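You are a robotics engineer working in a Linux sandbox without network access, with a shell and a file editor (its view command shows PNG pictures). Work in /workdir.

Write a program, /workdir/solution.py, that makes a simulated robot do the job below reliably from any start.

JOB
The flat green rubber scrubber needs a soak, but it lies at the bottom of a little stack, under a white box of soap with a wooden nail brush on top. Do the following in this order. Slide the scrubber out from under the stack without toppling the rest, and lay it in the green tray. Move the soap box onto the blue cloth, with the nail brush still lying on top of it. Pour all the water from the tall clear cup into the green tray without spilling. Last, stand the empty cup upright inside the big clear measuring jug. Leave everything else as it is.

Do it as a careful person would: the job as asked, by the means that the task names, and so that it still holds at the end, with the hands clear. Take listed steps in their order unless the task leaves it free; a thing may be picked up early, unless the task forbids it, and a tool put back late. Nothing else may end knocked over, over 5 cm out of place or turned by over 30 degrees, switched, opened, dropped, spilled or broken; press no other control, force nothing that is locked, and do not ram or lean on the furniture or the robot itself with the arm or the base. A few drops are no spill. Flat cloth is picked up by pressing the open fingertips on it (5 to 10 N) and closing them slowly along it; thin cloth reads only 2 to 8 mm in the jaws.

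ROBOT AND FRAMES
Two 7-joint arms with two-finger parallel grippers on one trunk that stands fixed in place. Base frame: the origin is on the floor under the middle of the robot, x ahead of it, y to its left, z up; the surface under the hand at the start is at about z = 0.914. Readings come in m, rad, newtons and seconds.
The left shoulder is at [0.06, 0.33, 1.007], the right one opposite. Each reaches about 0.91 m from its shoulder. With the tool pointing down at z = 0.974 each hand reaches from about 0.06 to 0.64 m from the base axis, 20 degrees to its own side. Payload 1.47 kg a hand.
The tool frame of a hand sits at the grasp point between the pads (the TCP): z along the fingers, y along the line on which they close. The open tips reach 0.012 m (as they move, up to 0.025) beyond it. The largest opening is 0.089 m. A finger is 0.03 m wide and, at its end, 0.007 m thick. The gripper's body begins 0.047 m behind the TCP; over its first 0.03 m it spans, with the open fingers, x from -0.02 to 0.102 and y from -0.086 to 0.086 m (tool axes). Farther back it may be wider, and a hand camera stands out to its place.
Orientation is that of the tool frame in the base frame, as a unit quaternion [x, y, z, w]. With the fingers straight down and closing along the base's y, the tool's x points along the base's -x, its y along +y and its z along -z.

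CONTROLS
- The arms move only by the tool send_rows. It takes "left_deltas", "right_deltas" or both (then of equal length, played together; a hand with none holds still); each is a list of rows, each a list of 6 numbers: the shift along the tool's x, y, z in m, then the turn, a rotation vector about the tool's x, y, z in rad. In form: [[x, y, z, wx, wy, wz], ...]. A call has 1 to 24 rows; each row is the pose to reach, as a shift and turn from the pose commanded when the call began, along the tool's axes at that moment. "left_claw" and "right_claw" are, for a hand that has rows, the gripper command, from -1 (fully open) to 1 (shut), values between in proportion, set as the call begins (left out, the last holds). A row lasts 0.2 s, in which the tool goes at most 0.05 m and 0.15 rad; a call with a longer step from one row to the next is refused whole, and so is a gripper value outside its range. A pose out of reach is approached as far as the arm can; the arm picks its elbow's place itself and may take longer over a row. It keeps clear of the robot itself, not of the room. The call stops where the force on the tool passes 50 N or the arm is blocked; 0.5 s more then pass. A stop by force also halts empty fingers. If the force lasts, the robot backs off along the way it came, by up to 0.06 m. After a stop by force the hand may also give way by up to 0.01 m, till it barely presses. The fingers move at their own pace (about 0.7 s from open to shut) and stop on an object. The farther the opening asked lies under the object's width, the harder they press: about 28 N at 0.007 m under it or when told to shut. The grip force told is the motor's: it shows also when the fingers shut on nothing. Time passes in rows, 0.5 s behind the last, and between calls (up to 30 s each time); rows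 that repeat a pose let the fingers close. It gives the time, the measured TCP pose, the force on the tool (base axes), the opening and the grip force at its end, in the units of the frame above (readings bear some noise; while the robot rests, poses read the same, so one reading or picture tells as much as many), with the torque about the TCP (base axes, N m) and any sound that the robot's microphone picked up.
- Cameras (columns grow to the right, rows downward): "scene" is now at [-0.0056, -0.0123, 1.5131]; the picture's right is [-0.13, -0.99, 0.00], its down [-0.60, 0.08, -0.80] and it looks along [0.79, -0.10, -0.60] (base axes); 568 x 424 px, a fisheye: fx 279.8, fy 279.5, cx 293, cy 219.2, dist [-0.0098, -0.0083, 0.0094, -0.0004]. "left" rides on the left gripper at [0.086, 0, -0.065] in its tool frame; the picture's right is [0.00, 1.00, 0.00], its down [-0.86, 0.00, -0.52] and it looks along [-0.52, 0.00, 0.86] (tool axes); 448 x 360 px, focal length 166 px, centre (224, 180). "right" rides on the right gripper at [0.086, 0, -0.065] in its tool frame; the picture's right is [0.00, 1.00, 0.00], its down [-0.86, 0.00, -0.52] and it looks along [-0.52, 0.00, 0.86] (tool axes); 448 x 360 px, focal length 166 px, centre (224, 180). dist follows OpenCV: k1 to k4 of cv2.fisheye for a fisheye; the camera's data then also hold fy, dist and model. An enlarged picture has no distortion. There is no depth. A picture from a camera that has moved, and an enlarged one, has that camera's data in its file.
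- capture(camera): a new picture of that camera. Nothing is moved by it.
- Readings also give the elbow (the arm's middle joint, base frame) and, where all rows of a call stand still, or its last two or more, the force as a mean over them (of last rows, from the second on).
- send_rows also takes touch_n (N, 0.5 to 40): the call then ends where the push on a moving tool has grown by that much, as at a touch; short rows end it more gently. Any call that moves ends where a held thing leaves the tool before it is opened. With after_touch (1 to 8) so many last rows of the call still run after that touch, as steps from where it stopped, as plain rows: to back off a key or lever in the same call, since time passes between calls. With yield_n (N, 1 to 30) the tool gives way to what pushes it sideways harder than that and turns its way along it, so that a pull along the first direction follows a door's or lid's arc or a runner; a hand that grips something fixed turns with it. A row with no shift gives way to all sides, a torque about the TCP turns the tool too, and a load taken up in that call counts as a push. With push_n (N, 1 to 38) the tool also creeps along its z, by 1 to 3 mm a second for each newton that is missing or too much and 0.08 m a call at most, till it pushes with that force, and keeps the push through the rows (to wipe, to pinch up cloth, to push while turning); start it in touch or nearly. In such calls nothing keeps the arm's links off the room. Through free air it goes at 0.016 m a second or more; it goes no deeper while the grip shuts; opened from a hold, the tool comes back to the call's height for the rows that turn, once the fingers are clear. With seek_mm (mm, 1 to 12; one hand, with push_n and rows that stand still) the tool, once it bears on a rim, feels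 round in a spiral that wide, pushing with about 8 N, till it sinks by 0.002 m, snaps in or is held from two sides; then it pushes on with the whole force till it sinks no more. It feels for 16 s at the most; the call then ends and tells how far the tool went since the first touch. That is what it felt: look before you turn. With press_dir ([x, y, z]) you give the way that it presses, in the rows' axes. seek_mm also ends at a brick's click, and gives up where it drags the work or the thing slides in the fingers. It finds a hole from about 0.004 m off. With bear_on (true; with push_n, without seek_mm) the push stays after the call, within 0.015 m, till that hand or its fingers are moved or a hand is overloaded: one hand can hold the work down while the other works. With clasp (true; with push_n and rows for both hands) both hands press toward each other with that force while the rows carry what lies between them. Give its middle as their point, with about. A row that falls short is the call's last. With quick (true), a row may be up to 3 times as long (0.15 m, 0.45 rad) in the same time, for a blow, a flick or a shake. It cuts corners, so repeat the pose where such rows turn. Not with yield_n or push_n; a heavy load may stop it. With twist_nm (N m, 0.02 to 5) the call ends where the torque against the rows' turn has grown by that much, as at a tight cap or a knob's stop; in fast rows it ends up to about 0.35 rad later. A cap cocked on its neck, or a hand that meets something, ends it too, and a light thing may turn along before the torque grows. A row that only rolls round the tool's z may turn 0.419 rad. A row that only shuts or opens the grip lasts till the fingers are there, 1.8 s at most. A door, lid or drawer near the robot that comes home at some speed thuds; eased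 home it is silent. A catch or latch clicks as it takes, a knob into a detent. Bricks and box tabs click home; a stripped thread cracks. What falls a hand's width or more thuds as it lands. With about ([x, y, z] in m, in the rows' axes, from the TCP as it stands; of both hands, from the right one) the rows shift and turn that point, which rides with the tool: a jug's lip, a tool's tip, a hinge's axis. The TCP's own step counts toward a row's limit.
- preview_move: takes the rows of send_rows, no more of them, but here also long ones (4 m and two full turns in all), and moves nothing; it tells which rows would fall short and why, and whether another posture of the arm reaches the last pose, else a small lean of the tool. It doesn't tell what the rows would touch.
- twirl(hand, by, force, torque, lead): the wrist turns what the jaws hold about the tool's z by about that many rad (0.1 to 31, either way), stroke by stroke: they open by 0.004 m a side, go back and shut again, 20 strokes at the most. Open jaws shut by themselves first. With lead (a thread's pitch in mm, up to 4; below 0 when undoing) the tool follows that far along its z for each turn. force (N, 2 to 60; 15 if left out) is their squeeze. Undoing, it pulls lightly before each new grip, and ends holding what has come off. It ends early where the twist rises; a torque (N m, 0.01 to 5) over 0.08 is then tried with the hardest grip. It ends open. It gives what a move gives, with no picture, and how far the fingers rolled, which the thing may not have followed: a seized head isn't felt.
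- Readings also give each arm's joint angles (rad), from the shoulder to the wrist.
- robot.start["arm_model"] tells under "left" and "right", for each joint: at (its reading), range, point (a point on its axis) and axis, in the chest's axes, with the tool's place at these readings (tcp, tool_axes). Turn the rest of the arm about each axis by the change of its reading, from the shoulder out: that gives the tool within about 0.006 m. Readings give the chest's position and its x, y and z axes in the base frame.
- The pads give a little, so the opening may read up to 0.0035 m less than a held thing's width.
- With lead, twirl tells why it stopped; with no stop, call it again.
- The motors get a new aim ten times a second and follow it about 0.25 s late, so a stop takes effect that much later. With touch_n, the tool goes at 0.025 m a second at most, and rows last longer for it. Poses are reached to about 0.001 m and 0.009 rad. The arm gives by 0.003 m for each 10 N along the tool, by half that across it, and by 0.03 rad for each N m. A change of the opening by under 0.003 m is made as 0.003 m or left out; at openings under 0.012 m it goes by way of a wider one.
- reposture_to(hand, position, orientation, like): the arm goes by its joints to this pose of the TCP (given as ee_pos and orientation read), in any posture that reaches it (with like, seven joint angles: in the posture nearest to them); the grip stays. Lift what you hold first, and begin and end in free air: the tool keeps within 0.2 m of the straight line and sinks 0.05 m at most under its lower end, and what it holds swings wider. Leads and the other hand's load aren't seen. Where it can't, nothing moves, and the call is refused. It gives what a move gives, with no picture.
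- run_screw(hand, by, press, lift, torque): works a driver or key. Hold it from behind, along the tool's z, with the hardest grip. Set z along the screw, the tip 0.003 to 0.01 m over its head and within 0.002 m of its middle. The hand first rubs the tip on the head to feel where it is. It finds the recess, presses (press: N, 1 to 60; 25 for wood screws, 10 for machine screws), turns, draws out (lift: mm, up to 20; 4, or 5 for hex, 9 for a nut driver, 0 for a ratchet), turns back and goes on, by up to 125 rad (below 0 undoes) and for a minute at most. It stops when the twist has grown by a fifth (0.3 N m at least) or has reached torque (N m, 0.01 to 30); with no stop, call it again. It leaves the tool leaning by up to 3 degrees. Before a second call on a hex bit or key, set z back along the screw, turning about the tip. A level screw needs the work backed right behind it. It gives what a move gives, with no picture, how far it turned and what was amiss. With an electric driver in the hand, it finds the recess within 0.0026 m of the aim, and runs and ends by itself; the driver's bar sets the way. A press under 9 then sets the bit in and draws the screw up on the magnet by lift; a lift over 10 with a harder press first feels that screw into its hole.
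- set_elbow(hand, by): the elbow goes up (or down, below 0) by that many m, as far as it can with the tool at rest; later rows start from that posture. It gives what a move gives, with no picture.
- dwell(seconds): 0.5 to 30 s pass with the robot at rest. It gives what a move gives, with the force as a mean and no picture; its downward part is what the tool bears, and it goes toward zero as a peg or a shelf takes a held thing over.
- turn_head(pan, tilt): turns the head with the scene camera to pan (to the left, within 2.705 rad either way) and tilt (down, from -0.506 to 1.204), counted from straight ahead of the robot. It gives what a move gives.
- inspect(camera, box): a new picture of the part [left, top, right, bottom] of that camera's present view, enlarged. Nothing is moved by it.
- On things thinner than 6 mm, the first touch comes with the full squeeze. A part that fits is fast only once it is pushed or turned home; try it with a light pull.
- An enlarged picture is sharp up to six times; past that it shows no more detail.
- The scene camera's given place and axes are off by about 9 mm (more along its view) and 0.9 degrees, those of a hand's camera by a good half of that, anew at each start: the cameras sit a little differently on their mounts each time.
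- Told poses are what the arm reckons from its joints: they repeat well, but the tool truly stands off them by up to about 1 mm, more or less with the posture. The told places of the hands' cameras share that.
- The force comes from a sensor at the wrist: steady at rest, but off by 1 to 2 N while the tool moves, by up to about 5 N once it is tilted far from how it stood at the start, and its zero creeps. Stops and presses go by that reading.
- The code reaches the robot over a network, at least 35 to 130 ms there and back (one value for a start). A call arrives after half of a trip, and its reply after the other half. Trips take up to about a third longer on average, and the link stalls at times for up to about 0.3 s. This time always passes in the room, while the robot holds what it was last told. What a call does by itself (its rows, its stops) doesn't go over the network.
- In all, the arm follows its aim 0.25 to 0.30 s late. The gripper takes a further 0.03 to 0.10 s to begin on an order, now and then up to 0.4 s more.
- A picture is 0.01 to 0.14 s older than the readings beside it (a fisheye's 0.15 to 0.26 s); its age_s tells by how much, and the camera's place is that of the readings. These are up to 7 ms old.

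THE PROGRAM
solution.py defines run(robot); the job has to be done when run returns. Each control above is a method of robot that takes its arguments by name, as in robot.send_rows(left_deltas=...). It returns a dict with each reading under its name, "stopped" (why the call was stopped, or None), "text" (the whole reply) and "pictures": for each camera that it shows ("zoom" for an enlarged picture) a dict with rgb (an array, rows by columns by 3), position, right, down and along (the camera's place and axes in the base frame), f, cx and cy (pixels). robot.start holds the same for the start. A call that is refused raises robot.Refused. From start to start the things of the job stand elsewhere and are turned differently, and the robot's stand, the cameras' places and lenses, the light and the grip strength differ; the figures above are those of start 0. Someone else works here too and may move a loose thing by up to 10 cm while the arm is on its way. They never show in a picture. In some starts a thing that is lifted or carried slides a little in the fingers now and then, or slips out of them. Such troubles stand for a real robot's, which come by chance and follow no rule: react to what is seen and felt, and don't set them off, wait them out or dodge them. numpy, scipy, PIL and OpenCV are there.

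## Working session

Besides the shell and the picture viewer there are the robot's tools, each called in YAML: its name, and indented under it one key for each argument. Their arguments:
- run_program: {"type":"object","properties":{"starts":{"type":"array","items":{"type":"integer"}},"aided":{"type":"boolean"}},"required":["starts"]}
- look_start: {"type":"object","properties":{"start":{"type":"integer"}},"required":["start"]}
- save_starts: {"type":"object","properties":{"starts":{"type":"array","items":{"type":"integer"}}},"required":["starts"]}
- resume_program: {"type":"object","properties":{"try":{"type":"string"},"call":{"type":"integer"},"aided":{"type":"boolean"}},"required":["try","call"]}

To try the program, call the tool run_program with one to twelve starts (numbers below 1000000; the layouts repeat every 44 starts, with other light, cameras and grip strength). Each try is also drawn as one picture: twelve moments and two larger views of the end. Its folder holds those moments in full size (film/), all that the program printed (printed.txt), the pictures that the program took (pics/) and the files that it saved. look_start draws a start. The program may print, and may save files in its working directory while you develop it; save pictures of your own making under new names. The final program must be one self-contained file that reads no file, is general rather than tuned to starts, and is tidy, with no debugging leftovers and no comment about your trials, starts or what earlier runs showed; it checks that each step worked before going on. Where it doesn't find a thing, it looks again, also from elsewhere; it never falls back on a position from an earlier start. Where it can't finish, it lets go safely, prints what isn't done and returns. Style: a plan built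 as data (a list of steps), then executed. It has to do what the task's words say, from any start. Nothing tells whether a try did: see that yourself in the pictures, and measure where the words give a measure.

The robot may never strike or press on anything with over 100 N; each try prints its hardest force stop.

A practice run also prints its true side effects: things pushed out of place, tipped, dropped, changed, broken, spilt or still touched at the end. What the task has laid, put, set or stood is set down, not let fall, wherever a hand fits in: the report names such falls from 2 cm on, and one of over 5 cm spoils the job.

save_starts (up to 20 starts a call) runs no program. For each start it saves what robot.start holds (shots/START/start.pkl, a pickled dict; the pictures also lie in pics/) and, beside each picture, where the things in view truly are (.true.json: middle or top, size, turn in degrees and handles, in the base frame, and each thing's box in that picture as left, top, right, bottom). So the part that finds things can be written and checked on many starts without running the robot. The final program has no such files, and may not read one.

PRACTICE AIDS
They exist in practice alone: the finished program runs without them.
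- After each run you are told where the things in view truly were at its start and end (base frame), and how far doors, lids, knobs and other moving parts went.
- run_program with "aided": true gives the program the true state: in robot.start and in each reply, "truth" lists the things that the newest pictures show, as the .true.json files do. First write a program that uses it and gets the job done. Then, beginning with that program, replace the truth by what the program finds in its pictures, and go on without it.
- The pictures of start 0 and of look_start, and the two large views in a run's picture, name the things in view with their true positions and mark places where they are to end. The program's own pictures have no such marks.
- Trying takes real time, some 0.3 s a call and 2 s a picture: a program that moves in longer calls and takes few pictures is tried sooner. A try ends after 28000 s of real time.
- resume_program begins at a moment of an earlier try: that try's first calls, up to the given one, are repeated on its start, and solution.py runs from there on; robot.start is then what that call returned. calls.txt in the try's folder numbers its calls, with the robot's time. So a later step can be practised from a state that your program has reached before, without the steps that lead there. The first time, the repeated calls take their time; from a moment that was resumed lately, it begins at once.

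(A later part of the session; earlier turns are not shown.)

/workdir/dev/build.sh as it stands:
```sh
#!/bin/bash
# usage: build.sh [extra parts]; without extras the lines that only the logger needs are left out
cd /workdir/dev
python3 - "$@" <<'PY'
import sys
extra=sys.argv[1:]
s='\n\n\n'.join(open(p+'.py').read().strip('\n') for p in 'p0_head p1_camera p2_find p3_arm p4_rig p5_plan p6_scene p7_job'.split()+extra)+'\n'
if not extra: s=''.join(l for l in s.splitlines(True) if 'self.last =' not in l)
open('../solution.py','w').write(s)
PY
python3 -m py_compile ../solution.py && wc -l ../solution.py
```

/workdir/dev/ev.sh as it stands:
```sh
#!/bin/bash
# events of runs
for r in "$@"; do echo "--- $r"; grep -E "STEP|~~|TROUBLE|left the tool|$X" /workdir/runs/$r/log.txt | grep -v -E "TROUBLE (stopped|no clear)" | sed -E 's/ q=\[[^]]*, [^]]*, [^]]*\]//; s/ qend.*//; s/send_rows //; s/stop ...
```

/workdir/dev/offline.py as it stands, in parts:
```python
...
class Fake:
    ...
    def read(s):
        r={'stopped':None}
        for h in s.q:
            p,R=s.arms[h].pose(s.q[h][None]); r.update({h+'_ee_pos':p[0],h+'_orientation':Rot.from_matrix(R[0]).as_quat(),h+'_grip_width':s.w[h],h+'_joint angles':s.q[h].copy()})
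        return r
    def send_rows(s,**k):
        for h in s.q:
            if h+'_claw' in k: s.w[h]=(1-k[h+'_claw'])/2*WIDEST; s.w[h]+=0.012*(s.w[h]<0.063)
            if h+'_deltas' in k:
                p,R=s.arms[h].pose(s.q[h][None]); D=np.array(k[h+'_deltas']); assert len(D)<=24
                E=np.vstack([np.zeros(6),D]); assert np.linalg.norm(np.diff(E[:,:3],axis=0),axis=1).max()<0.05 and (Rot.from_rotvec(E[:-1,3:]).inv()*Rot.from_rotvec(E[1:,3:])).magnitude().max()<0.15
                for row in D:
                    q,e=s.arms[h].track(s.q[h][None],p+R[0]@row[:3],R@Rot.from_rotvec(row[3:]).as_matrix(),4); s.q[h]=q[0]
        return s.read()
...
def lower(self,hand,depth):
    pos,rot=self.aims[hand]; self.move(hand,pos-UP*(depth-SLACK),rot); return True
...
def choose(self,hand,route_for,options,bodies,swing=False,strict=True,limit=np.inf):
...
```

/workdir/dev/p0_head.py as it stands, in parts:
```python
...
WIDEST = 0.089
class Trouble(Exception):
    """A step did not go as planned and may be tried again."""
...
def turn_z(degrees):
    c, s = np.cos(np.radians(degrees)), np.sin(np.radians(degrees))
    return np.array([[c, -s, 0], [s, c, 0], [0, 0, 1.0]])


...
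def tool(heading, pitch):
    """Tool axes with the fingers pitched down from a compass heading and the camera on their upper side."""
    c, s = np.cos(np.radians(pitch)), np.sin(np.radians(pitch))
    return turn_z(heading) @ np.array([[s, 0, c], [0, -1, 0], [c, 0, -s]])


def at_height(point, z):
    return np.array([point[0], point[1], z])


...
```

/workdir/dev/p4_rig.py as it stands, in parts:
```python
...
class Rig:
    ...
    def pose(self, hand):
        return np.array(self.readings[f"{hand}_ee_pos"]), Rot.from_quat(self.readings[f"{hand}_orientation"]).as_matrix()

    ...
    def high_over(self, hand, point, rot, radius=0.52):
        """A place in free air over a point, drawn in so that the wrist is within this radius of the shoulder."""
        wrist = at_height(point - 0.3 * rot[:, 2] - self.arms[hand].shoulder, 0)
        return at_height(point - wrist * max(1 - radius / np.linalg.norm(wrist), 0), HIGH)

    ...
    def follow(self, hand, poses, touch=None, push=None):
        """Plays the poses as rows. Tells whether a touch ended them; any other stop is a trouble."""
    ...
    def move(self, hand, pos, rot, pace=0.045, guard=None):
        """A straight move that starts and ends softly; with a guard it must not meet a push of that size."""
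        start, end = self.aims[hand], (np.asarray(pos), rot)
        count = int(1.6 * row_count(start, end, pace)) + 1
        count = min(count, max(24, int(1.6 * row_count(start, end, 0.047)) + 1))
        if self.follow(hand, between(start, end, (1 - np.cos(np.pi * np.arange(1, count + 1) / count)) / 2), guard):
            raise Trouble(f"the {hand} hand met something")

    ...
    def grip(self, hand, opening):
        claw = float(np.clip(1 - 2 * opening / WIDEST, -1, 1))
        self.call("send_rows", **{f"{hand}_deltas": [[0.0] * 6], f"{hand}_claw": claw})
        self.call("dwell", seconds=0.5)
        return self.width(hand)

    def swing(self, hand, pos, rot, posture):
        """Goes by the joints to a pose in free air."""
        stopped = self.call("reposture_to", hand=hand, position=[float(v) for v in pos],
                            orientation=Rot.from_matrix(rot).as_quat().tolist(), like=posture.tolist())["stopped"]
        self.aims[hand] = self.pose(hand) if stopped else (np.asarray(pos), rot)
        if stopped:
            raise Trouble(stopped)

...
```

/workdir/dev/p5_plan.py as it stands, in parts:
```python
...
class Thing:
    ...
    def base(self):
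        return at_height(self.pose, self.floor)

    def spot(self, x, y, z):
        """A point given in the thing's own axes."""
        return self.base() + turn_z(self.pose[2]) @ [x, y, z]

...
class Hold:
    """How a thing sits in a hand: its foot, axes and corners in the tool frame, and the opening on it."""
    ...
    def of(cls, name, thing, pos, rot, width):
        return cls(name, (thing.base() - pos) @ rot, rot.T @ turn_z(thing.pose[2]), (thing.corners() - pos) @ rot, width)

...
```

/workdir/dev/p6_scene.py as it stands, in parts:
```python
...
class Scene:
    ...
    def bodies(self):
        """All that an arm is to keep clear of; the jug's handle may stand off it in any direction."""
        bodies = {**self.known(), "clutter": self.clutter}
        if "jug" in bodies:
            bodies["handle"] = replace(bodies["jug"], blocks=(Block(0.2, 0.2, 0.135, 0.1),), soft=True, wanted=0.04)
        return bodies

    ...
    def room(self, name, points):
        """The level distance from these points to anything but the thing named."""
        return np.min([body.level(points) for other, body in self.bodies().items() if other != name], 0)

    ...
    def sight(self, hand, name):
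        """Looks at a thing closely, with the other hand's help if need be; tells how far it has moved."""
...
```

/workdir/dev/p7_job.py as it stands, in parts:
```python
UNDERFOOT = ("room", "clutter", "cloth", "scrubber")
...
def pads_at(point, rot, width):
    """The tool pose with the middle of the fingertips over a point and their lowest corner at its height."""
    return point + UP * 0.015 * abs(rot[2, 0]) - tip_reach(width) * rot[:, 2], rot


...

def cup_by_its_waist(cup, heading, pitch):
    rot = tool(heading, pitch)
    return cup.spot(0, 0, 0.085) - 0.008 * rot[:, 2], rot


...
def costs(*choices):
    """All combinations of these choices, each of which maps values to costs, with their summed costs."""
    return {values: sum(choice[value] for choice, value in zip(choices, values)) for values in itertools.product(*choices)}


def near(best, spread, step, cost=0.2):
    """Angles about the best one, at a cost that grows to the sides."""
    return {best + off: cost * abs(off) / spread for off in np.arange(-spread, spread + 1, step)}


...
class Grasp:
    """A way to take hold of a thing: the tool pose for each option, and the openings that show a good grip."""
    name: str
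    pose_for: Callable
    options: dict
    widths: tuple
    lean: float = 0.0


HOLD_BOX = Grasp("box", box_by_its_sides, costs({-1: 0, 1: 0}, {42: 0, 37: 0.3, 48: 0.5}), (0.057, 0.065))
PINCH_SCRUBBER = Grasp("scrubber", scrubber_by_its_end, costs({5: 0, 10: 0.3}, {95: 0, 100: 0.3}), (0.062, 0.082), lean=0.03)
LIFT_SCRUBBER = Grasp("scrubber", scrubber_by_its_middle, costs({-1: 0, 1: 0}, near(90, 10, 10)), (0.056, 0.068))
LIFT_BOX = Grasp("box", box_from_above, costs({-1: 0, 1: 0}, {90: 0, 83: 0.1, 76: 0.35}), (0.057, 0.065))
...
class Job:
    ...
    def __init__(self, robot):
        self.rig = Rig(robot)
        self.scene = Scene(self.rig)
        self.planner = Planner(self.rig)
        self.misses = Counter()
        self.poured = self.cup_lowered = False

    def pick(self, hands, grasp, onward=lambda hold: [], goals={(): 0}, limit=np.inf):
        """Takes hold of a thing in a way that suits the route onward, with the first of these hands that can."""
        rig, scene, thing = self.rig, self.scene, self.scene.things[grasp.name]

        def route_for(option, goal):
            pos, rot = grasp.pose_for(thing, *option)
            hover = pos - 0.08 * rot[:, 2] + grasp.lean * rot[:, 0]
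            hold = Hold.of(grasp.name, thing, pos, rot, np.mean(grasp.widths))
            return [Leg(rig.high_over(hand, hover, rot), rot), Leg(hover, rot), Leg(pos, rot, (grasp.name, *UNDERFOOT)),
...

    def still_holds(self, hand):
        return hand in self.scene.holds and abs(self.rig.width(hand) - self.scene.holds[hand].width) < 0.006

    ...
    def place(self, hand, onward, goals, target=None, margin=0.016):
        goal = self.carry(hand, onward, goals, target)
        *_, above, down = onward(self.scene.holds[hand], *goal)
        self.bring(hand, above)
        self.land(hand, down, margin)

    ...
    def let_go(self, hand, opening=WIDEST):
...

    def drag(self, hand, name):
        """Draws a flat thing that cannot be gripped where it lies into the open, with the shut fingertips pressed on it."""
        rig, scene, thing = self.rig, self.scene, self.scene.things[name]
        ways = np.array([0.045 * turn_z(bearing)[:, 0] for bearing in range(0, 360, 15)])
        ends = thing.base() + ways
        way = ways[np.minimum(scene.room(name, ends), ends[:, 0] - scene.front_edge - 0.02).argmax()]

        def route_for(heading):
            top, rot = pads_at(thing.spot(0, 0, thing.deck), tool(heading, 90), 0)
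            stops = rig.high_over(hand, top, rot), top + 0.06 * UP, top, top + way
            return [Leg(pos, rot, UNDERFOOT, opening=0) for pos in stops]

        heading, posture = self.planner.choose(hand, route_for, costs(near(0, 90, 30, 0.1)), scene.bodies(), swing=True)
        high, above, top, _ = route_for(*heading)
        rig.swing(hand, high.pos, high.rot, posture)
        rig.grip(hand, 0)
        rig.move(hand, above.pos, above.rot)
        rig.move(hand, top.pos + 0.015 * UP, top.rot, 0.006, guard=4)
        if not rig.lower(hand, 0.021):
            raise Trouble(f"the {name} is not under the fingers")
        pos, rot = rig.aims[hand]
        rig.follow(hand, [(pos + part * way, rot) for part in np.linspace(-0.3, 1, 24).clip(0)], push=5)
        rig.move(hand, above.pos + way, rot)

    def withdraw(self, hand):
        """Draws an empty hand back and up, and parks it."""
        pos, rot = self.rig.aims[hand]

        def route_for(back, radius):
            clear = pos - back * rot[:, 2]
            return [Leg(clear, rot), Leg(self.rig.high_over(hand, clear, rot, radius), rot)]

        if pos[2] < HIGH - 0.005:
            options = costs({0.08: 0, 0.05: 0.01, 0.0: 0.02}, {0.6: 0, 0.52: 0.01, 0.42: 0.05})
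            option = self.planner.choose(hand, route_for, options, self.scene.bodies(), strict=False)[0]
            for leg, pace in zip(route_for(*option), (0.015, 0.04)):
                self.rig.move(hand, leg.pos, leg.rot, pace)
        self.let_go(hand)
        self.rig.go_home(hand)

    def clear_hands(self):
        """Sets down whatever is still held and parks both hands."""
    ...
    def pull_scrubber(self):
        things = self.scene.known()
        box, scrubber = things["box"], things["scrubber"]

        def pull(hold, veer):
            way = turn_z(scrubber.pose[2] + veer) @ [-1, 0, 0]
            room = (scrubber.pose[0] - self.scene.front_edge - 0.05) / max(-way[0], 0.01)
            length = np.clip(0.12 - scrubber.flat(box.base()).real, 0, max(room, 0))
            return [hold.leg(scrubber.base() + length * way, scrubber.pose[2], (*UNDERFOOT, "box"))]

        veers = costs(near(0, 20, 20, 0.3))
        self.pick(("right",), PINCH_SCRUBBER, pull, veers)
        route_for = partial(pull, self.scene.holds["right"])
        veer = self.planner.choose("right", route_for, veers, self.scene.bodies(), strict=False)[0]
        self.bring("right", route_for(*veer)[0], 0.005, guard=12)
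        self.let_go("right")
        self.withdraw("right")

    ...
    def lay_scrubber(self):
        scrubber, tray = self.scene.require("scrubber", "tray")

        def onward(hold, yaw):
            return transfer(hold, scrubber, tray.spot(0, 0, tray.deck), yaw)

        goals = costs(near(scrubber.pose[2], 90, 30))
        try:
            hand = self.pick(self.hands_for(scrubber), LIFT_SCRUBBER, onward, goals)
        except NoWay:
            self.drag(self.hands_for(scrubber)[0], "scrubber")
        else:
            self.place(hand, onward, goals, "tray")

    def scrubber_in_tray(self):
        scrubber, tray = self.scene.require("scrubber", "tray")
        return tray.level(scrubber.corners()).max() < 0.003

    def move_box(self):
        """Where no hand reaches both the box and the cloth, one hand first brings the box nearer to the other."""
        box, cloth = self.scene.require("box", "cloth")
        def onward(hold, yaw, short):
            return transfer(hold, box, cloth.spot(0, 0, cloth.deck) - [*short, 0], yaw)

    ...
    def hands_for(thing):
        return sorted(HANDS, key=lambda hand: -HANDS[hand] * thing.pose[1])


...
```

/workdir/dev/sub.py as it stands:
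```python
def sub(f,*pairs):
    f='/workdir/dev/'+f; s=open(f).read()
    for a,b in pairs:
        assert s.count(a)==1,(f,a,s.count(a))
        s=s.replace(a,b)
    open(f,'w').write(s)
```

```bash
cd /workdir/dev && cp p7_job.py old/p7_job_v1.py && cp p6_scene.py old/p6_scene_v1.py && cp p2_find.py old/p2_find_v1.py && python3 - <<'PY'
from sub import sub
s=open('p7_job.py').read()
old_pick=s[s.index('    def pick(self'):s.index('    def still_holds')]
old_drag=s[s.index('    def drag(self'):s.index('    def withdraw')]
new_pick='''    def reach_for(self, hands, grasp, onward, goals, limit=np.inf):
        """Brings the first of these hands that can to a thing, in a way that suits the route onward; gives the hand and the goal."""
        rig, scene, thing = self.rig, self.scene, self.scene.things[grasp.name]

        def route_for(option, goal):
            pos, rot = grasp.pose_for(thing, *option)
            hover = pos - 0.08 * rot[:, 2] + grasp.lean * rot[:, 0]
            hold, leg = Hold.of(grasp.name, thing, pos, rot, np.mean(grasp.widths)), partial(Leg, opening=grasp.opening)
            return [leg(rig.high_over(hand, hover, rot), rot), leg(hover, rot), leg(pos, rot, (grasp.name, *UNDERFOOT)),
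                    *onward(hold, *goal)]

        options = {option: cost + self.misses[grasp.pose_for, option] for option, cost in grasp.options.items()}
        for hand in hands:
            try:
                key, posture = self.planner.choose(hand, route_for, costs(options, goals), scene.bodies(), swing=True, limit=limit)
                break
            except NoWay:
                if hand == hands[-1]:
                    raise
        high = route_for(*key)[0]
        self.trying = grasp.pose_for, key[0]
        self.misses[self.trying] += 1
        rig.swing(hand, high.pos, high.rot, posture)
        if grasp.opening < WIDEST:
            rig.grip(hand, grasp.opening)
        for part, pace, guard in ((0, 0.03, None), (0.35, 0.006, 4), (0.7, 0.006, 4), (1, 0.004, 4)):
            if scene.sight(hand, grasp.name) > 0.012:
                self.misses.clear()
                raise Trouble(f"the {grasp.name} has been moved")
            _, hover, goal, *_ = route_for(*key)
            rig.move(hand, hover.pos + part * (goal.pos - hover.pos), goal.rot, pace, guard)
        return hand, key[1]

    def pick(self, hands, grasp, onward=lambda hold: [], goals={(): 0}, limit=np.inf):
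        """Takes hold of a thing, and tells with which hand."""
        hand, _ = self.reach_for(hands, grasp, onward, goals, limit)
        width = self.rig.grip(hand, grasp.widths[0] - 0.008)
        if not grasp.widths[0] < width < grasp.widths[1]:
            raise Trouble(f"the {hand} hand did not get hold of the {grasp.name}")
        self.scene.holds[hand] = Hold.of(grasp.name, self.scene.things[grasp.name], *self.rig.aims[hand], width)
        del self.misses[self.trying]
        return hand

    def drag(self, hands, grasp, onward, goals):
        """Draws a flat thing along that cannot be gripped where it lies, with the shut fingertips pressed on it."""
        thing = self.scene.things[grasp.name]
        hand, goal = self.reach_for(hands, grasp, onward, goals)
        if not self.rig.lower(hand, 0.013):
            raise Trouble(f"the {grasp.name} is not under the fingers")
        pos, rot = self.rig.aims[hand]
        way = at_height(onward(Hold.of(grasp.name, thing, pos, rot, 0), *goal)[-1].pos - pos, 0)
        self.rig.follow(hand, [(pos + part * way, rot) for part in np.linspace(-0.3, 1, 24).clip(0)], push=5)
        thing.pose = thing.pose + way
        self.withdraw(hand)

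'''
sub('p7_job.py',(old_pick,new_pick),(old_drag,''),
('''def cup_by_its_waist''','''def scrubber_by_its_back(scrubber, along, heading, pitch):
    """The shut fingertips a little above the scrubber."""
    return pads_at(scrubber.spot(along, 0, scrubber.deck + 0.007), tool(scrubber.pose[2] + heading, pitch), 0)


def cup_by_its_waist'''),
('''    lean: float = 0.0
''','''    lean: float = 0.0
    opening: float = WIDEST
'''),
('''LIFT_SCRUBBER =''','''PRESS_SCRUBBER_END = Grasp("scrubber", scrubber_by_its_back, costs({-0.027: 0}, near(180, 40, 20), {95: 0, 103: 0.2}), (0, 0), 0.03, 0)
PRESS_SCRUBBER = Grasp("scrubber", scrubber_by_its_back, costs({0: 0}, near(0, 150, 30, 0), {90: 0}), (0, 0), opening=0)
LIFT_SCRUBBER ='''),
('''        self.misses = Counter()
''','''        self.misses, self.trying = Counter(), None
'''),
('''        veers = costs(near(0, 20, 20, 0.3))
        self.pick(("right",), PINCH_SCRUBBER, pull, veers)
''','''        veers = costs(near(0, 20, 20, 0.3))
        try:
            self.pick(("right",), PINCH_SCRUBBER, pull, veers, limit=1.5)
        except NoWay:
            return self.drag(("right",), PRESS_SCRUBBER_END, pull, veers)
'''),
('''        goals = costs(near(scrubber.pose[2], 90, 30))
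        try:
            hand = self.pick(self.hands_for(scrubber), LIFT_SCRUBBER, onward, goals)
        except NoWay:
            self.drag(self.hands_for(scrubber)[0], "scrubber")
        else:
            self.place(hand, onward, goals, "tray")
''','''        goals = costs(near(scrubber.pose[2], 90, 30))
        try:
            hand = self.pick(self.hands_for(scrubber), LIFT_SCRUBBER, onward, goals)
        except NoWay:
            self.draw_into_the_open(scrubber)
        else:
            self.place(hand, onward, goals, "tray")

    def draw_into_the_open(self, scrubber):
        ends = np.array([scrubber.base() + 0.045 * turn_z(bearing)[:, 0] for bearing in range(0, 360, 15)])
        end = ends[np.minimum(self.scene.room("scrubber", ends), ends[:, 0] - self.scene.front_edge - 0.02).argmax()]
        self.drag(self.hands_for(scrubber), PRESS_SCRUBBER,
                  lambda hold: [hold.leg(end, scrubber.pose[2], tuple(self.scene.bodies()) + UNDERFOOT)], {(): 0})
'''),
('''        self.let_go(hand)
        self.withdraw(hand)

    def stand_back''','''        if hand in self.scene.holds or self.rig.width(hand) > 0.01:
            self.let_go(hand)
        self.withdraw(hand)

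    def stand_back'''))
PY
cd .. && sed -i 's/s.w\[h\]+=0.012\*(s.w\[h\]<0.063)/s.w[h]+=0.012*(0.001<s.w[h]<0.063)/' dev/offline.py && time V=2 python3 dev/offline.py 30 | cut -c1-220
```

```text
== start 30 {'scrubber': [0.5, -0.2, 0.0], 'tray': [0.44, 0.05, -66.0], 'box': [0.51, -0.2, 0.0], 'cloth': [0.73, 0.03, 0.0], 'cup': [0.47, 0.24, 0.0], 'jug': [0.45, -0.34, 0.0]}
   left  reach_fo [[-1, 42], []] c=0.26 15/30 0.1s {'box': 0.011}
   FAIL right Job.reach_for.<locals>.route_for leg 2 {'range': '0.55/0.233', 'jug': '0.45/0.109', 'handle': '0.45/0.112'}
   right reach_fo [[-0.027, 140.0, 103], [0.0]] c=1.95 100/150 0.3s {'other arm': 0.007, 'box': 0.012, 'handle': 0.006}
   right withdraw [0.08, 0.6] c=0.07 9/9 0.0s {}
   left  withdraw [0.08, 0.6] c=0.21 9/9 0.0s {'box': 0.014}
   right reach_fo [[1, 100.0], [0.0]] c=1.10 168/210 0.8s {'handle': 0.004}
   right lay_scru [0.0] c=0.74 6/7 0.1s {'handle': 0.008}
   right withdraw [0.08, 0.6] c=0.08 9/9 0.0s {}
   FAIL left Job.reach_for.<locals>.route_for leg 3 {'reach': '0.17/0.002', 'stretch': '0.13/0.278', 'box': '0.93/0.039', 'handle': '0.93/0.059'}
   right reach_fo [[-1, 76], [108.0, [0.05, 0]]] c=3.68 44/1080 4.2s {'box': 0.006, 'jug': 0.021, 'handle': -0.019}
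   right move_box [108.0, [0.05, 0]] c=1.60 5/36 0.1s {'jug': 0.022, 'handle': -0.0}
   right withdraw [0.08, 0.52] c=0.16 9/9 0.0s {'box': 0.014}
   left  reach_fo [[40.0, 14], [0.0, 1]] c=0.57 321/1980 6.3s {'cup': 0.015}
   left  pour     [0.0, 1] c=0.12 4/18 0.1s {}
   left  put_asid [0, -60.02419219534169] c=0.18 10/55 0.1s {}
   left  withdraw [0.08, 0.6] c=0.63 9/9 0.0s {'cup': 0.011}
   right reach_fo [[0.0, 90], [-60.0241921953417]] c=0.08 482/525 2.4s {}
   right stand_cu [-60.0241921953417] c=0.06 7/7 0.1s {}
   right withdraw [0.08, 0.6] c=1.63 9/9 0.0s {'jug': 0.007, 'cup': 0.008, 'handle': 0.013}
The job is done.
real	0m19.417s
user	0m16.548s
sys	0m3.009s
```

```bash
cd /workdir && grep -h "plan right pick \[\[\(5\|10\), \(95\|100\)" runs/02[1-9]*/log.txt runs/030*/log.txt | sed -E 's/ qend.*//; s/np.float..//g' | awk '{$1="";$2="";$3="";print}' | sort -t= -k2 -n | cut -c1-150 | awk 'NR%4==0 || NR>30'; grep -h "plan right pull" runs/02[1-9]*/log.txt runs/030*/log.txt | sed -E 's/ qend.*//' | sort -t= -k2 -n | tail -4
```

```text
   [[5, 95], [0.0]] c=1.02 40/60 0.4s {'other arm': 0.01, 'box': 0.007}
   [[5, 95], [0.0]] c=1.03 42/60 0.2s {'other arm': 0.009, 'box': 0.007}
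   [[5, 95], [0.0]] c=1.03 52/60 0.3s {'other arm': 0.009, 'box': 0.007}
   [[5, 95], [0.0]] c=1.05 40/60 0.2s {'other arm': 0.009, 'box': 0.007}
   [[5, 95], [0.0]] c=1.06 40/60 0.3s {'other arm': 0.009, 'box': 0.007}
   [[5, 95], [0.0]] c=1.08 36/60 0.3s {'range': 0.218, 'other arm': 0.01, 'box': 0.006}
   [[5, 95], [0.0]] c=1.19 44/60 0.5s {'range': 0.185, 'other arm': 0.009, 'box': 0.007}
   [[5, 95], [0.0]] c=1.65 20/60 0.2s {'range': 0.227, 'other arm': 0.008, 'box': 0.007, 'tray': 0.005}
   [[5, 100], [0.0]] c=3.17 41/60 0.3s {'range': 0.201, 'other arm': 0.009, 'box': 0.007, 'handle': -0.013}
  plan right pull_scrubber [0.0] c=0.85 3/3 0.0s {'range': 0.17, 'other arm': 0.007}
  plan right pull_scrubber [0.0] c=0.86 3/3 0.0s {'range': 0.136, 'other arm': 0.009}
  plan right pull_scrubber [0.0] c=0.90 3/3 0.0s {'range': 0.188, 'other arm': 0.009, 'tray': 0.012}
  plan right pull_scrubber [0.0] c=1.72 3/3 0.0s {'range': 0.23, 'other arm': 0.008, 'handle': -0.001}
```

```bash
cd /workdir/dev && sed -i 's/PINCH_SCRUBBER, pull, veers, limit=1.5)/PINCH_SCRUBBER, pull, veers, limit=3.5)/' p7_job.py && ./build.sh log
```

```text
1749 ../solution.py
```

run_program:
  starts: [30,35,28,33]
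  aided: true

```text
start 30: the program ran to its end; ended at 663 s after 404 calls; force stops 0; side effects: none; picture: runs/039_start30/film.png
truly, at the start (base frame, m): silicone scrubber middle [0.5, -0.199, 0.921], turned -90.0 degrees; peg tray top [0.441, 0.054, 0.918], turned 24.0 degrees; soap box middle [0.509, -0.205, 0.944], turned -90.0 degrees; face cloth middle [0.731, 0.028, 0.917], its own corners [[0.596, 0.166, 0.918], [0.593, -0.096, 0.917], [0.858, -0.104, 0.916], [0.862, 0.159, 0.919]], 100% lying open; tall plastic cup middle [0.468, 0.237, 0.987], turned -45.0 degrees; peg tray middle [0.441, 0.054, 0.934], turned 24.0 degrees; jug top [0.447, -0.344, 0.918], turned 0.0 degrees; nail brush middle [0.509, -0.205, 0.978], turned -90.0 degrees; measuring jug middle [0.462, -0.344, 0.986], turned 0.0 degrees; sink stopper middle [0.62, 0.23, 0.928], turned -90.0 degrees; striped sport socks middle [0.66, -0.2, 0.941]; striped sport socks middle [0.65, -0.32, 0.941]
truly, at the end (base frame, m): silicone scrubber middle [0.444, 0.052, 0.925], turned -106.0 degrees; peg tray top [0.441, 0.054, 0.918], turned 24.0 degrees; soap box middle [0.683, 0.027, 0.936], turned 17.0 degrees; face cloth middle [0.731, 0.028, 0.917], its own corners [[0.596, 0.166, 0.918], [0.593, -0.096, 0.917], [0.858, -0.104, 0.916], [0.862, 0.159, 0.919]], 100% lying open; tall plastic cup middle [0.446, -0.342, 0.991], turned -75.0 degrees; peg tray middle [0.441, 0.054, 0.934], turned 24.0 degrees; jug top [0.447, -0.344, 0.918], turned 0.0 degrees; measuring jug middle [0.462, -0.344, 0.986], turned 0.0 degrees; worn sponge middle [0.624, -0.555, 0.925]; striped sport socks middle [0.65, -0.32, 0.941]; sponge middle [0.66, 0.35, 0.93]; sink stopper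 middle [0.62, 0.23, 0.928], turned -90.0 degrees; striped sport socks middle [0.66, -0.2, 0.941]; powder scoop middle [0.77, -0.5, 0.935], turned -10.0 degrees; scrubbing brush middle [0.79, 0.333, 0.956], turned -82.0 degrees
truly, parts that move: tumble dryer water tank slides from 0 (shut) to 200 (open) mm: 0 at the start, 0 to 0 on the way, 0 at the end; top drawer slides from 0 (shut) to 420 (open) mm: 0 at the start, 0 to 0 on the way, 0 at the end; kitchen scale tare button slides from 0 (shut) to 2 (open) mm: -0 at the start, -0 to -0 on the way, -0 at the end; tumble dryer program dial turns from 0 (shut) to 315 (open) degrees: 0 at the start, 0 to 0 on the way, 0 at the end; tumble dryer start button slides from 0 (shut) to 2 (open) mm: -0 at the start, -0 to -0 on the way, -0 at the end; tumble dryer power button slides from 0 (shut) to 2 (open) mm: -0 at the start, -0 to -0 on the way, -0 at the end; spray bottle trigger turns from 0 (shut) to 20 (open) degrees: -0 at the start, -0 to -0 on the way, -0 at the end
lay the scrubber in the tray: the scrubber has been moved
pour the water into the tray: the tray does not stay in place
The job is done.

start 35: the program ran to its end; ended at 762 s after 425 calls; force stops 0; side effects: none; picture: runs/039_start35/film.png
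truly, at the start (base frame, m): silicone scrubber middle [0.5, -0.149, 0.921], turned -90.0 degrees; peg tray top [0.426, 0.26, 0.918], turned 129.0 degrees; soap box middle [0.509, -0.155, 0.944], turned -90.0 degrees; face cloth middle [0.731, 0.078, 0.917], its own corners [[0.596, 0.216, 0.918], [0.593, -0.046, 0.917], [0.858, -0.054, 0.916], [0.862, 0.209, 0.919]], 100% lying open; tall plastic cup middle [0.436, 0.461, 0.987], turned -138.0 degrees; peg tray middle [0.426, 0.26, 0.934], turned 129.0 degrees; jug top [0.49, -0.32, 0.918], turned -161.0 degrees; measuring jug middle [0.476, -0.325, 0.986], turned -161.0 degrees; nail brush middle [0.509, -0.155, 0.978], turned -90.0 degrees; striped sport socks middle [0.65, -0.27, 0.941]; worn sponge middle [0.624, -0.505, 0.925]; striped sport socks middle [0.66, -0.15, 0.941]
truly, at the end (base frame, m): silicone scrubber middle [0.425, 0.26, 0.925], turned -32.0 degrees; peg tray top [0.426, 0.26, 0.918], turned 129.0 degrees; soap box middle [0.734, 0.076, 0.936], turned -39.0 degrees; face cloth middle [0.731, 0.078, 0.917], its own corners [[0.596, 0.216, 0.918], [0.593, -0.046, 0.917], [0.858, -0.054, 0.916], [0.862, 0.209, 0.919]], 100% lying open; tall plastic cup middle [0.489, -0.318, 0.991], turned 167.0 degrees; peg tray middle [0.426, 0.26, 0.934], turned 129.0 degrees; jug top [0.49, -0.32, 0.918], turned -161.0 degrees; measuring jug middle [0.476, -0.324, 0.986], turned -161.0 degrees; worn sponge middle [0.624, -0.505, 0.925]; sponge middle [0.66, 0.4, 0.93]; sink stopper middle [0.62, 0.28, 0.928], turned -90.0 degrees; striped sport socks middle [0.65, -0.27, 0.941]; powder scoop middle [0.77, -0.45, 0.935], turned -10.0 degrees; scrubbing brush middle [0.79, 0.383, 0.956], turned -82.0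 degrees
truly, parts that move: tumble dryer program dial turns from 0 (shut) to 315 (open) degrees: 0 at the start, 0 to 0 on the way, 0 at the end; tumble dryer water tank slides from 0 (shut) to 200 (open) mm: 0 at the start, 0 to 0 on the way, 0 at the end; top drawer slides from 0 (shut) to 420 (open) mm: 0 at the start, 0 to 0 on the way, 0 at the end; kitchen scale tare button slides from 0 (shut) to 2 (open) mm: -0 at the start, -0 to -0 on the way, -0 at the end; tumble dryer power button slides from 0 (shut) to 2 (open) mm: -0 at the start, -0 to -0 on the way, -0 at the end; tumble dryer start button slides from 0 (shut) to 2 (open) mm: -0 at the start, -0 to -0 on the way, -0 at the end; spray bottle trigger turns from 0 (shut) to 20 (open) degrees: -0 at the start, -0 to -0 on the way, -0 at the end; washer start button slides from 0 (shut) to 3 (open) mm: -0 at the start, -0 to -0 on the way, -0 at the end
pour the water into the tray: the tray is no longer to be seen
pour the water into the tray: the tray is no longer to be seen
pour the water into the tray: the tray is no longer to be seen
The job is done.

start 28: the program ran to its end; ended at 461 s after 273 calls; force stops 0; side effects: none; picture: runs/039_start28/film.png
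truly, at the start (base frame, m): silicone scrubber middle [0.45, -0.149, 0.921], turned -90.0 degrees; peg tray top [0.427, 0.066, 0.918], turned 102.0 degrees; soap box middle [0.459, -0.155, 0.944], turned -90.0 degrees; face cloth middle [0.681, 0.078, 0.917], its own corners [[0.546, 0.216, 0.918], [0.543, -0.046, 0.917], [0.808, -0.054, 0.916], [0.812, 0.209, 0.919]], 100% lying open; tall plastic cup middle [0.431, 0.504, 0.987], turned 145.0 degrees; peg tray middle [0.427, 0.066, 0.934], turned 102.0 degrees; jug top [0.382, -0.526, 0.918], turned 28.0 degrees; nail brush middle [0.459, -0.155, 0.978], turned -90.0 degrees
truly, at the end (base frame, m): silicone scrubber middle [0.426, 0.067, 0.925], turned -92.0 degrees; peg tray top [0.427, 0.066, 0.918], turned 102.0 degrees; soap box middle [0.684, 0.076, 0.936], turned -40.0 degrees; face cloth middle [0.681, 0.078, 0.917], its own corners [[0.546, 0.216, 0.918], [0.543, -0.046, 0.917], [0.808, -0.054, 0.916], [0.812, 0.209, 0.919]], 100% lying open; tall plastic cup middle [0.384, -0.527, 0.991], turned 111.0 degrees; peg tray middle [0.427, 0.066, 0.934], turned 102.0 degrees; jug top [0.382, -0.526, 0.918], turned 28.0 degrees; measuring jug middle [0.395, -0.519, 0.986], turned 28.0 degrees; worn sponge middle [0.574, -0.505, 0.925]; sponge middle [0.61, 0.4, 0.93]; striped sport socks middle [0.6, -0.27, 0.941]; sink stopper middle [0.57, 0.28, 0.928], turned -90.0 degrees; powder scoop middle [0.72, -0.45, 0.935], turned -10.0 degrees; scrubbing brush middle [0.74, 0.383, 0.956], turned -82.0 degrees; striped sport socks middle [0.61, -0.15, 0.941]
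truly, parts that move: kitchen scale tare button slides from 0 (shut) to 2 (open) mm: -0 at the start, -0 to -0 on the way, -0 at the end; top drawer slides from 0 (shut) to 420 (open) mm: 0 at the start, 0 to 0 on the way, 0 at the end; spray bottle trigger turns from 0 (shut) to 20 (open) degrees: -0 at the start, -0 to -0 on the way, -0 at the end; tumble dryer water tank slides from 0 (shut) to 200 (open) mm: 0 at the start, 0 to 0 on the way, 0 at the end; tumble dryer program dial turns from 0 (shut) to 315 (open) degrees: 0 at the start, 0 to 0 on the way, 0 at the end; washer start button slides from 0 (shut) to 3 (open) mm: -0 at the start, -0 to -0 on the way, -0 at the end
The job is done.

start 33: the program ran to its end; ended at 812 s after 434 calls; force stops 0; side effects: none; picture: runs/039_start33/film.png
truly, at the start (base frame, m): silicone scrubber middle [0.5, -0.099, 0.921], turned -90.0 degrees; peg tray top [0.445, 0.075, 0.918], turned 84.0 degrees; soap box middle [0.509, -0.105, 0.944], turned -90.0 degrees; face cloth middle [0.731, 0.128, 0.917], its own corners [[0.596, 0.266, 0.918], [0.593, 0.004, 0.917], [0.858, -0.004, 0.916], [0.862, 0.259, 0.919]], 100% lying open; tall plastic cup middle [0.363, 0.361, 0.987], turned -31.0 degrees; peg tray middle [0.445, 0.075, 0.934], turned 84.0 degrees; jug top [0.38, -0.448, 0.918], turned 65.0 degrees; measuring jug middle [0.386, -0.435, 0.986], turned 65.0 degrees; nail brush middle [0.509, -0.105, 0.978], turned -90.0 degrees
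truly, at the end (base frame, m): silicone scrubber middle [0.447, 0.079, 0.925], turned -90.0 degrees; peg tray top [0.441, 0.082, 0.918], turned 83.0 degrees; soap box middle [0.709, 0.126, 0.936], turned -27.0 degrees; face cloth middle [0.731, 0.128, 0.917], its own corners [[0.596, 0.266, 0.918], [0.593, 0.004, 0.917], [0.858, -0.004, 0.916], [0.862, 0.259, 0.919]], 100% lying open; tall plastic cup middle [0.382, -0.45, 0.991], turned 0.0 degrees; peg tray middle [0.441, 0.082, 0.934], turned 83.0 degrees; jug top [0.38, -0.448, 0.918], turned 66.0 degrees; measuring jug middle [0.386, -0.435, 0.986], turned 66.0 degrees; worn sponge middle [0.624, -0.455, 0.925]; sponge middle [0.66, 0.45, 0.93]; sink stopper middle [0.62, 0.33, 0.928], turned -90.0 degrees; striped sport socks middle [0.65, -0.22, 0.941]; powder scoop middle [0.77, -0.4, 0.935], turned -10.0 degrees; scrubbing brush middle [0.79, 0.433, 0.956], turned -82.0 degrees; tumble dryer program dial middle [0.386, 0.407, 0.776], turned to 0.0 degrees (shut 0.0, open 315.0)
truly, parts that move: tumble dryer program dial turns from 0 (shut) to 315 (open) degrees: 0 at the start, 0 to 0 on the way, 0 at the end; top drawer slides from 0 (shut) to 420 (open) mm: 0 at the start, 0 to 0 on the way, 0 at the end; kitchen scale tare button slides from 0 (shut) to 2 (open) mm: -0 at the start, -0 to -0 on the way, -0 at the end; tumble dryer start button slides from 0 (shut) to 2 (open) mm: -0 at the start, -0 to -0 on the way, -0 at the end; tumble dryer power button slides from 0 (shut) to 2 (open) mm: -0 at the start, -0 to -0 on the way, -0 at the end; spray bottle trigger turns from 0 (shut) to 20 (open) degrees: -0 at the start, -0 to -0 on the way, -0 at the end; tumble dryer water tank slides from 0 (shut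) to 200 (open) mm: 0 at the start, 0 to 0 on the way, 0 at the end
stand the cup in the jug: stopped in row 13 (right hand): the held thing left the tool; the commanded pose is now the measured one
The job is done.
```

```bash
cd /workdir; for r in 30 35; do echo "-- $r"; awk '/STEP pour/{p=1} /STEP stand/{p=0} p' runs/039_start$r/log.txt | grep -E "find tray|TROUBLE" | sed -E 's/np.float..//g; s/([0-9]\.[0-9]{3})[0-9]+/\1/g' | cut -c1-130; done; N=30 dev/ev.sh 039_start30 039_start33; awk '/STEP slide/{p=1} /STEP lay/{p=0} p' runs/039_start30/log.txt | tail -42 | head -24 | sed -E 's/ q=\[[^]]*, [^]]*, [^]]*\]//; s/ qend.*//; s/np.float..//g' | cut -c1-170
```

```text
-- 30
  find tray v[85, 86] ok [0.459, 0.078, 39.255] q=[(0.59)] err [18.2, 23.6] -74.7 0.4s
  find tray v[87, 88] NOT FOUND [0.459, 0.093, 19.179] q=[(0.38), (0.41)] err [18.0, 39.4] 85.2 1.6s
  find tray v[87, 88, 89] ok [0.443, 0.054, -65.935] q=[(0.9)] err [1.7, 0.2] 0.1 1.0s
  find tray v[90, 91] ok [0.459, 0.079, -140.706] q=[(0.53)] err [18.4, 25.2] -74.7 0.4s
  find tray v[92, 93] NOT FOUND [0.51, 0.129, 50.491] q=[(0.27), (0.35)] err [69.2, 75.4] -63.5 1.9s
  find tray v[92, 93, 94] ok [0.442, 0.054, -245.713] q=[(0.91)] err [1.1, -0.4] 0.3 1.4s
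  find tray v[95, 96] ok [0.459, 0.079, -140.51] q=[(0.56)] err [17.9, 24.6] -74.5 0.5s
  find tray v[97, 98] NOT FOUND [0.508, 0.131, 53.057] q=[(0.35), (0.32)] err [67.0, 76.6] -60.9 1.5s
  find tray v[97, 98, 99] ok [0.442, 0.054, -246.272] q=[(0.89)] err [0.9, 0.2] -0.3 1.3s
  find tray v[100, 101] ok [0.459, 0.079, -140.705] q=[(0.58)] err [17.7, 25.1] -74.7 0.8s
  find tray v[102, 103] NOT FOUND [0.459, 0.094, 19.103] q=[(0.27), (0.33)] err [18.3, 39.5] 85.1 1.7s
  find tray v[102, 103, 104] ok [0.443, 0.054, -246.09] q=[(0.89)] err [1.5, -0.1] -0.1 1.0s
  find tray v[105, 106] ok [0.458, 0.08, -140.675] q=[(0.54)] err [17.1, 26.5] -74.7 0.4s
  find tray v[107, 108] NOT FOUND [0.509, 0.13, 51.589] q=[(0.33), (0.33)] err [68.2, 76.2] -62.4 2.0s
  find tray v[107, 108, 109] ok [0.442, 0.054, -66.396] q=[(0.86)] err [1.3, 0.1] -0.4 1.0s
  !! TROUBLE the tray does not stay in place
  find tray v[110, 111, 112, 113] ok [0.442, 0.054, -65.846] q=[(0.97)] err [1.1, -0.0] 0.2 0.8s
  find tray v[122, 123] ok [0.442, 0.054, -65.654] q=[(0.97)] err [1.4, 0.1] 0.3 1.1s
  find tray v[124, 125, 126, 127] ok [0.442, 0.054, -65.846] q=[(0.97)] err [1.2, -0.0] 0.2 0.7s
-- 35
  find tray v[73, 74] ok [0.395, 0.317, 59.496] q=[(0.42), (0.52)] err [-30.8, 56.7] 20.5 1.0s
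  find tray v[75, 76] NOT FOUND [0.583, 0.424, 27.662] q=[(0.35), (0.25)] err [157.1, 163.6] -11.3 0.8s
  find tray v[75, 76, 77] NOT FOUND [0.583, 0.424, 27.662] q=[(0.35), (0.25)] err [157.1, 163.6] -11.3 1.3s
  !! TROUBLE the tray is no longer to be seen
  find tray v[78, 79, 80, 81] ok [0.425, 0.261, 39.013] q=[(0.96)] err [-0.9, 0.5] 0.0 1.1s
  find tray v[90, 91] NOT FOUND [0.421, 0.331, -30.448] q=[(0.47), (0.41)] err [-5.0, 70.5] -69.4 1.1s
  find tray v[90, 91, 92] NOT FOUND [0.421, 0.331, -30.448] q=[(0.47), (0.41)] err [-5.0, 70.5] -69.4 2.6s
  !! TROUBLE the tray is no longer to be seen
  find tray v[93, 94, 95, 96] ok [0.425, 0.261, 38.731] q=[(0.96)] err [-0.8, 0.7] -0.3 1.1s
  find tray v[105, 106] ok [0.397, 0.316, 59.689] q=[(0.44), (0.52)] err [-29.5, 56.2] 20.7 1.4s
  find tray v[107, 108] ok [0.391, 0.376, -5.291] q=[(0.61)] err [-35.4, 116.4] -44.3 0.4s
  find tray v[109, 110] NOT FOUND [0.394, 0.436, -5.053] q=[(0.4), (0.34)] err [-32.4, 175.9] -44.1 1.6s
  find tray v[109, 110, 111] NOT FOUND [0.394, 0.436, -5.053] q=[(0.4), (0.34)] err [-32.4, 175.9] -44.1 1.6s
  !! TROUBLE the tray is no longer to be seen
  find tray v[112, 113, 114, 115] ok [0.425, 0.26, 39.088] q=[(0.96)] err [-0.6, 0.4] 0.1 0.5s
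  find tray v[124, 125] ok [0.425, 0.261, 38.806] q=[(0.96)] err [-0.8, 0.6] -0.2 0.5s
  find tray v[126, 127, 128, 129] ok [0.425, 0.261, 39.118] q=[(0.95)] err [-0.7, 0.6] 0.1 0.6s
--- 039_start30
== STEP look over the co
1 t=1.3 turn_head 
4 t=5.8 reposture_to right 0r at [0.4495, -0.44, 1.22] F[-0.2, 0.0, 0.6] w=0.0889 
5 t=9.2 reposture_to left 0r at [0.4498, 0.4397, 1.2193] F[0.4, -0.3, 0.2] w=0.0889 
6 t=11.9 left 10r at [0.4981, 0.4236, 1.1707] F[0.7, -0.3, 0.8] w=0.0889 
9 t=15.9 left 10r at [0.4482, 0.3, 1.2209] F[0.3, 0.4, 0.2] w=0.0889 
12 t=19.8 left 10r at [0.498, 0.1466, 1.1704] F[-0.1, 0.3, -0.2] w=0.0889 
15 t=24.3 left 12r at [0.4497, 0.4402, 1.2204] F[0.3, 0.0, 0.2] w=0.0889 
16 t=26.9 right 10r at [0.4979, -0.4231, 1.1706] F[-0.1, 0.4, 0.0] w=0.0889 
19 t=30.8 right 10r at [0.4476, -0.2998, 1.221] F[0.2, 0.0, 0.0] w=0.0889 
22 t=34.8 right 10r at [0.4979, -0.1468, 1.1709] F[-0.1, -0.6, 0.2] w=0.0889 
25 t=39.1 right 12r at [0.4499, -0.4403, 1.2199] F[0.2, -0.1, 0.3] w=0.0889 
  calibrate 8.4289e-05 {'left': [-0.0032, -0.0003, 0.002, 0.0035, -0.0005, 0.0029], 'right': [0.0019, 0.0069, -0.0047, 0.0035, 0.0
  find box v[7, 8, 9, 10] ok [0.509, -0.205, 1.642] q=[(0.77)] err [0.5, 0.3] 1.6 2.8s
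  find scrubber v[7, 8, 9, 10] ok [0.503, -0.199, 0.673] q=[(0.98)] err [2.7, 0.3] 0.7 4.3s
  find tray v[7, 8, 9, 10] ok [0.442, 0.054, -65.89] q=[(0.97)] err [0.7, -0.3] 0.1 2.4s
  find cloth v[7, 8, 9, 10] ok [0.734, 0.027, -2.041] q=[(0.95)] err [3.3, -1.2] 0.0 1.5s
  find jug v[7, 8, 9, 10] ok [0.448, -0.344, 0.0] q=[(0.79)] err [0.6, 0.4] 0.0 3.2s
  find cup v[7, 8, 9, 10] ok [0.469, 0.237, 0.0] q=[(0.72)] err [1.2, -0.2] 0.0 2.8s
  find box v[11, 12, 13, 14] ok [0.509, -0.205, 3.284] q=[(0.78)] err [-0.5, 0.4] 3.3 0.5s
  find scrubber v[11, 12, 13, 14] ok [0.503, -0.199, -0.94] q=[(0.97)] err [3.2, 0.3] -0.9 0.9s
  find tray v[11, 12, 13, 14] ok [0.442, 0.054, -65.89] q=[(0.97)] err [1.0, -0.3] 0.1 0.6s
  find cloth v[11, 12, 13, 14] ok [0.734, 0.027, -1.813] q=[(0.96)] err [3.3, -0.8] 0.0 0.4s
  find jug v[11, 12, 13, 14] ok [0.448, -0.343, 0.0] q=[(0.94)] err [0.6, 0.8] 0.0 0.7s
  find cup v[11, 12, 13, 14] ok [0.469, 0.237, 0.0] q=[(0.72)] err [1.2, -0.2] 0.0 1.0s
  edge 0.3080
== STEP slide the scrubb
  plan left reach_for [[-1, 42], []] c=0.26 15/30 0.4s {'box': 0.011}
35 t=69.7 reposture_to left 0r at [0.5024, -0.1133, 1.1737] F[-0.9, 0.9, -1.4] w=0.0889 
  find box v[15, 16] ok [0.507, -0.205, 0.153] q=[(0.8)] err [-1.9, -0.4] 0.2 0.7s
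--- 039_start33
== STEP look over the co
1 t=1.3 turn_head 
4 t=6.0 reposture_to right 0r at [0.4498, -0.4398, 1.2205] F[-0.1, -0.1, 0.3] w=0.0889 
5 t=9.4 reposture_to left 0r at [0.4495, 0.4403, 1.2197] F[0.1, 0.0, 0.1] w=0.0889 
6 t=12.1 left 10r at [0.4981, 0.4232, 1.1706] F[0.0, -0.1, 0.0] w=0.0889 
9 t=16.0 left 10r at [0.448, 0.3, 1.2206] F[-0.1, -0.1, -0.3] w=0.0889 
12 t=20.0 left 10r at [0.4981, 0.147, 1.171] F[0.1, -0.1, -0.1] w=0.0889 
15 t=24.5 left 12r at [0.4496, 0.4404, 1.2204] F[0.2, -0.3, -0.2] w=0.0889 
16 t=27.1 right 10r at [0.4982, -0.4235, 1.1704] F[-0.1, -0.2, 0.3] w=0.0889 
19 t=31.1 right 10r at [0.4479, -0.3, 1.2203] F[-0.2, -0.2, 0.1] w=0.0889 
22 t=35.1 right 10r at [0.498, -0.1471, 1.1709] F[-0.2, -0.4, 0.3] w=0.0889 
25 t=39.5 right 12r at [0.4498, -0.4405, 1.2203] F[0.0, 0.0, 0.2] w=0.0889 
  calibrate 6.8547e-05 {'left': [0.0036, 0.0039, -0.0021, 0.0051, -0.0001, 0.0066], 'right': [0.0006, -0.0028, -0.0012, -0.0019, -
  find box v[7, 8, 9, 10] ok [0.51, -0.105, 1.642] q=[(0.73)] err [0.8, 0.1] 1.6 2.5s
  find scrubber v[7, 8, 9, 10] ok [0.502, -0.099, 0.424] q=[(0.98)] err [2.5, 0.4] 0.4 3.4s
  find tray v[7, 8, 9, 10] ok [0.445, 0.075, -6.331] q=[(0.94)] err [0.4, 0.4] -0.3 1.7s
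  find cloth v[7, 8, 9, 10] ok [0.735, 0.127, -4.472] q=[(0.94)] err [4.2, -1.1] 0.0 1.0s
  find jug v[7, 8, 9, 10] ok [0.38, -0.448, 0.0] q=[(0.88)] err [0.0, 0.4] 0.0 1.5s
  find cup v[7, 8, 9, 10] ok [0.362, 0.361, 0.0] q=[(0.71)] err [-0.6, -0.2] 0.0 1.6s
  find box v[11, 12, 13, 14] ok [0.508, -0.105, 3.284] q=[(0.76)] err [-0.9, -0.1] 3.3 1.3s
  find scrubber v[11, 12, 13, 14] ok [0.503, -0.099, 0.332] q=[(0.97)] err [3.0, 0.4] 0.3 1.1s
  find tray v[11, 12, 13, 14] ok [0.445, 0.075, -6.331] q=[(0.95)] err [-0.0, 0.2] -0.3 1.0s
  find cloth v[11, 12, 13, 14] ok [0.733, 0.127, -2.823] q=[(0.94)] err [1.5, -1.5] 0.0 0.4s
  find jug v[11, 12, 13, 14] ok [0.38, -0.448, 0.0] q=[(0.88)] err [0.0, 0.4] 0.0 0.6s
  find cup v[11, 12, 13, 14] ok [0.362, 0.36, 0.0] q=[(0.72)] err [-1.0, -0.6] 0.0 0.7s
  edge 0.3060
== STEP slide the scrubb
  plan left reach_for [[-1, 42], []] c=0.28 15/30 0.1s {'box': 0.011}
35 t=69.7 reposture_to left 0r at [0.5024, -0.0135, 1.1738] F[0.1, 0.2, -0.1] w=0.0889 
  find box v[15, 16] ok [0.509, -0.105, -0.481] q=[(0.87)] err [-0.3, -0.1] -0.5 1.0s
  find box v[21, 22] ok [0.508, -0.206, 1.232] q=[(0.88)] err [-1.2, -0.5] 1.2 0.7s
51 t=89.0 send_rows left 12r at [0.507, -0.1726, 0.9543] F[-0.9, 1.1, -1.1] w=0.0889 
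52 t=90.4 send_rows left 1r at [0.5071, -0.1723, 0.9546] F[-0.8, 1.7, -0.4] w=0.0616 
  find scrubber v[23, 24] ok [0.501, -0.2, -2.443] q=[(0.85)] err [0.9, -1.4] -2.4 0.9s
56 t=94.2 send_rows left 4r at [0.5071, -0.1721, 0.9569] F[-0.8, 1.2, -2.5] w=0.0616 
57 t=99.7 send_rows left 24r at [0.5398, -0.1743, 0.9571] F[-0.8, 1.1, -2.7] w=0.0616 
  !! TROUBLE no clear way for the right hand
  PLANFAIL right Job.reach_for.<locals>.route_for leg 2 {'range': '0.50/0.281', 'jug': '0.50/0.110', 'handle': '0.45/0.112'}
  plan right reach_for [[-0.027, 140.0, 103], [0.0]] c=1.91 100/150 0.5s {'other arm': 0.008, 'box': 0.011, 'handle': 0.007}
58 t=103.1 reposture_to right 0r at [0.4349, -0.163, 1.1745] F[-0.5, 0.1, 0.1] w=0.0889 
59 t=104.5 send_rows right 1r at [0.4349, -0.1635, 1.1744] F[-0.5, 0.2, 0.2] w=0.0 
  find scrubber v[25, 26] ok [0.502, -0.199, -0.352] q=[(0.98)] err [2.2, -0.4] -0.4 1.3s
63 t=109.7 send_rows right 9r at [0.4348, -0.1652, 1.0324] F[-0.4, 0.4, 0.3] w=0.0 
  find scrubber v[27, 28] ok [0.502, -0.2, -2.72] q=[(0.98)] err [2.3, -0.9] -2.7 1.4s
67 t=114.8 send_rows right 9r at [0.4482, -0.1741, 1.0079] F[-0.1, 0.2, 0.3] w=0.0 
  find scrubber v[29, 30] ok [0.503, -0.199, 1.342] q=[(0.98)] err [2.7, -0.2] 1.3 0.9s
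71 t=119.8 send_rows right 10r at [0.4601, -0.1879, 0.9826] F[-0.2, 0.4, 0.1] w=0.0 
  find scrubber v[31, 32] ok [0.502, -0.199, 0.919] q=[(0.98)] err [2.5, 0.1] 0.9 1.1s
75 t=125.3 send_rows right 12r at [0.4708, -0.1961, 0.9618] F[-0.3, 0.4, 0.1] w=0.0 
76 t=127.3 send_rows right 9r at [0.4711, -0.1957, 0.9549] F[-0.4, -0.1, 0.8] w=0.0 stopped in row 7 (right hand): the force on the tool changed by as much as was asked; 
  ~~ truth scrubber [0.5, -0.199, 0.921, 0.0, 0.0] -> [0.439, -0.197, 0.932, 2.0, 15.0]
77 t=132.7 send_rows right 24r at [0.3819, -0.1973, 0.9496] F[0.2, 0.6, 3.2] w=0.0 
  plan right withdraw [0.08, 0.6] c=0.10 9/9 0.0s {}
  ~~ truth scrubber [0.439, -0.197, 0.932, 2.0, 15.0] -> [0.443, -0.198, 0.921, 2.0, 0.0]
```

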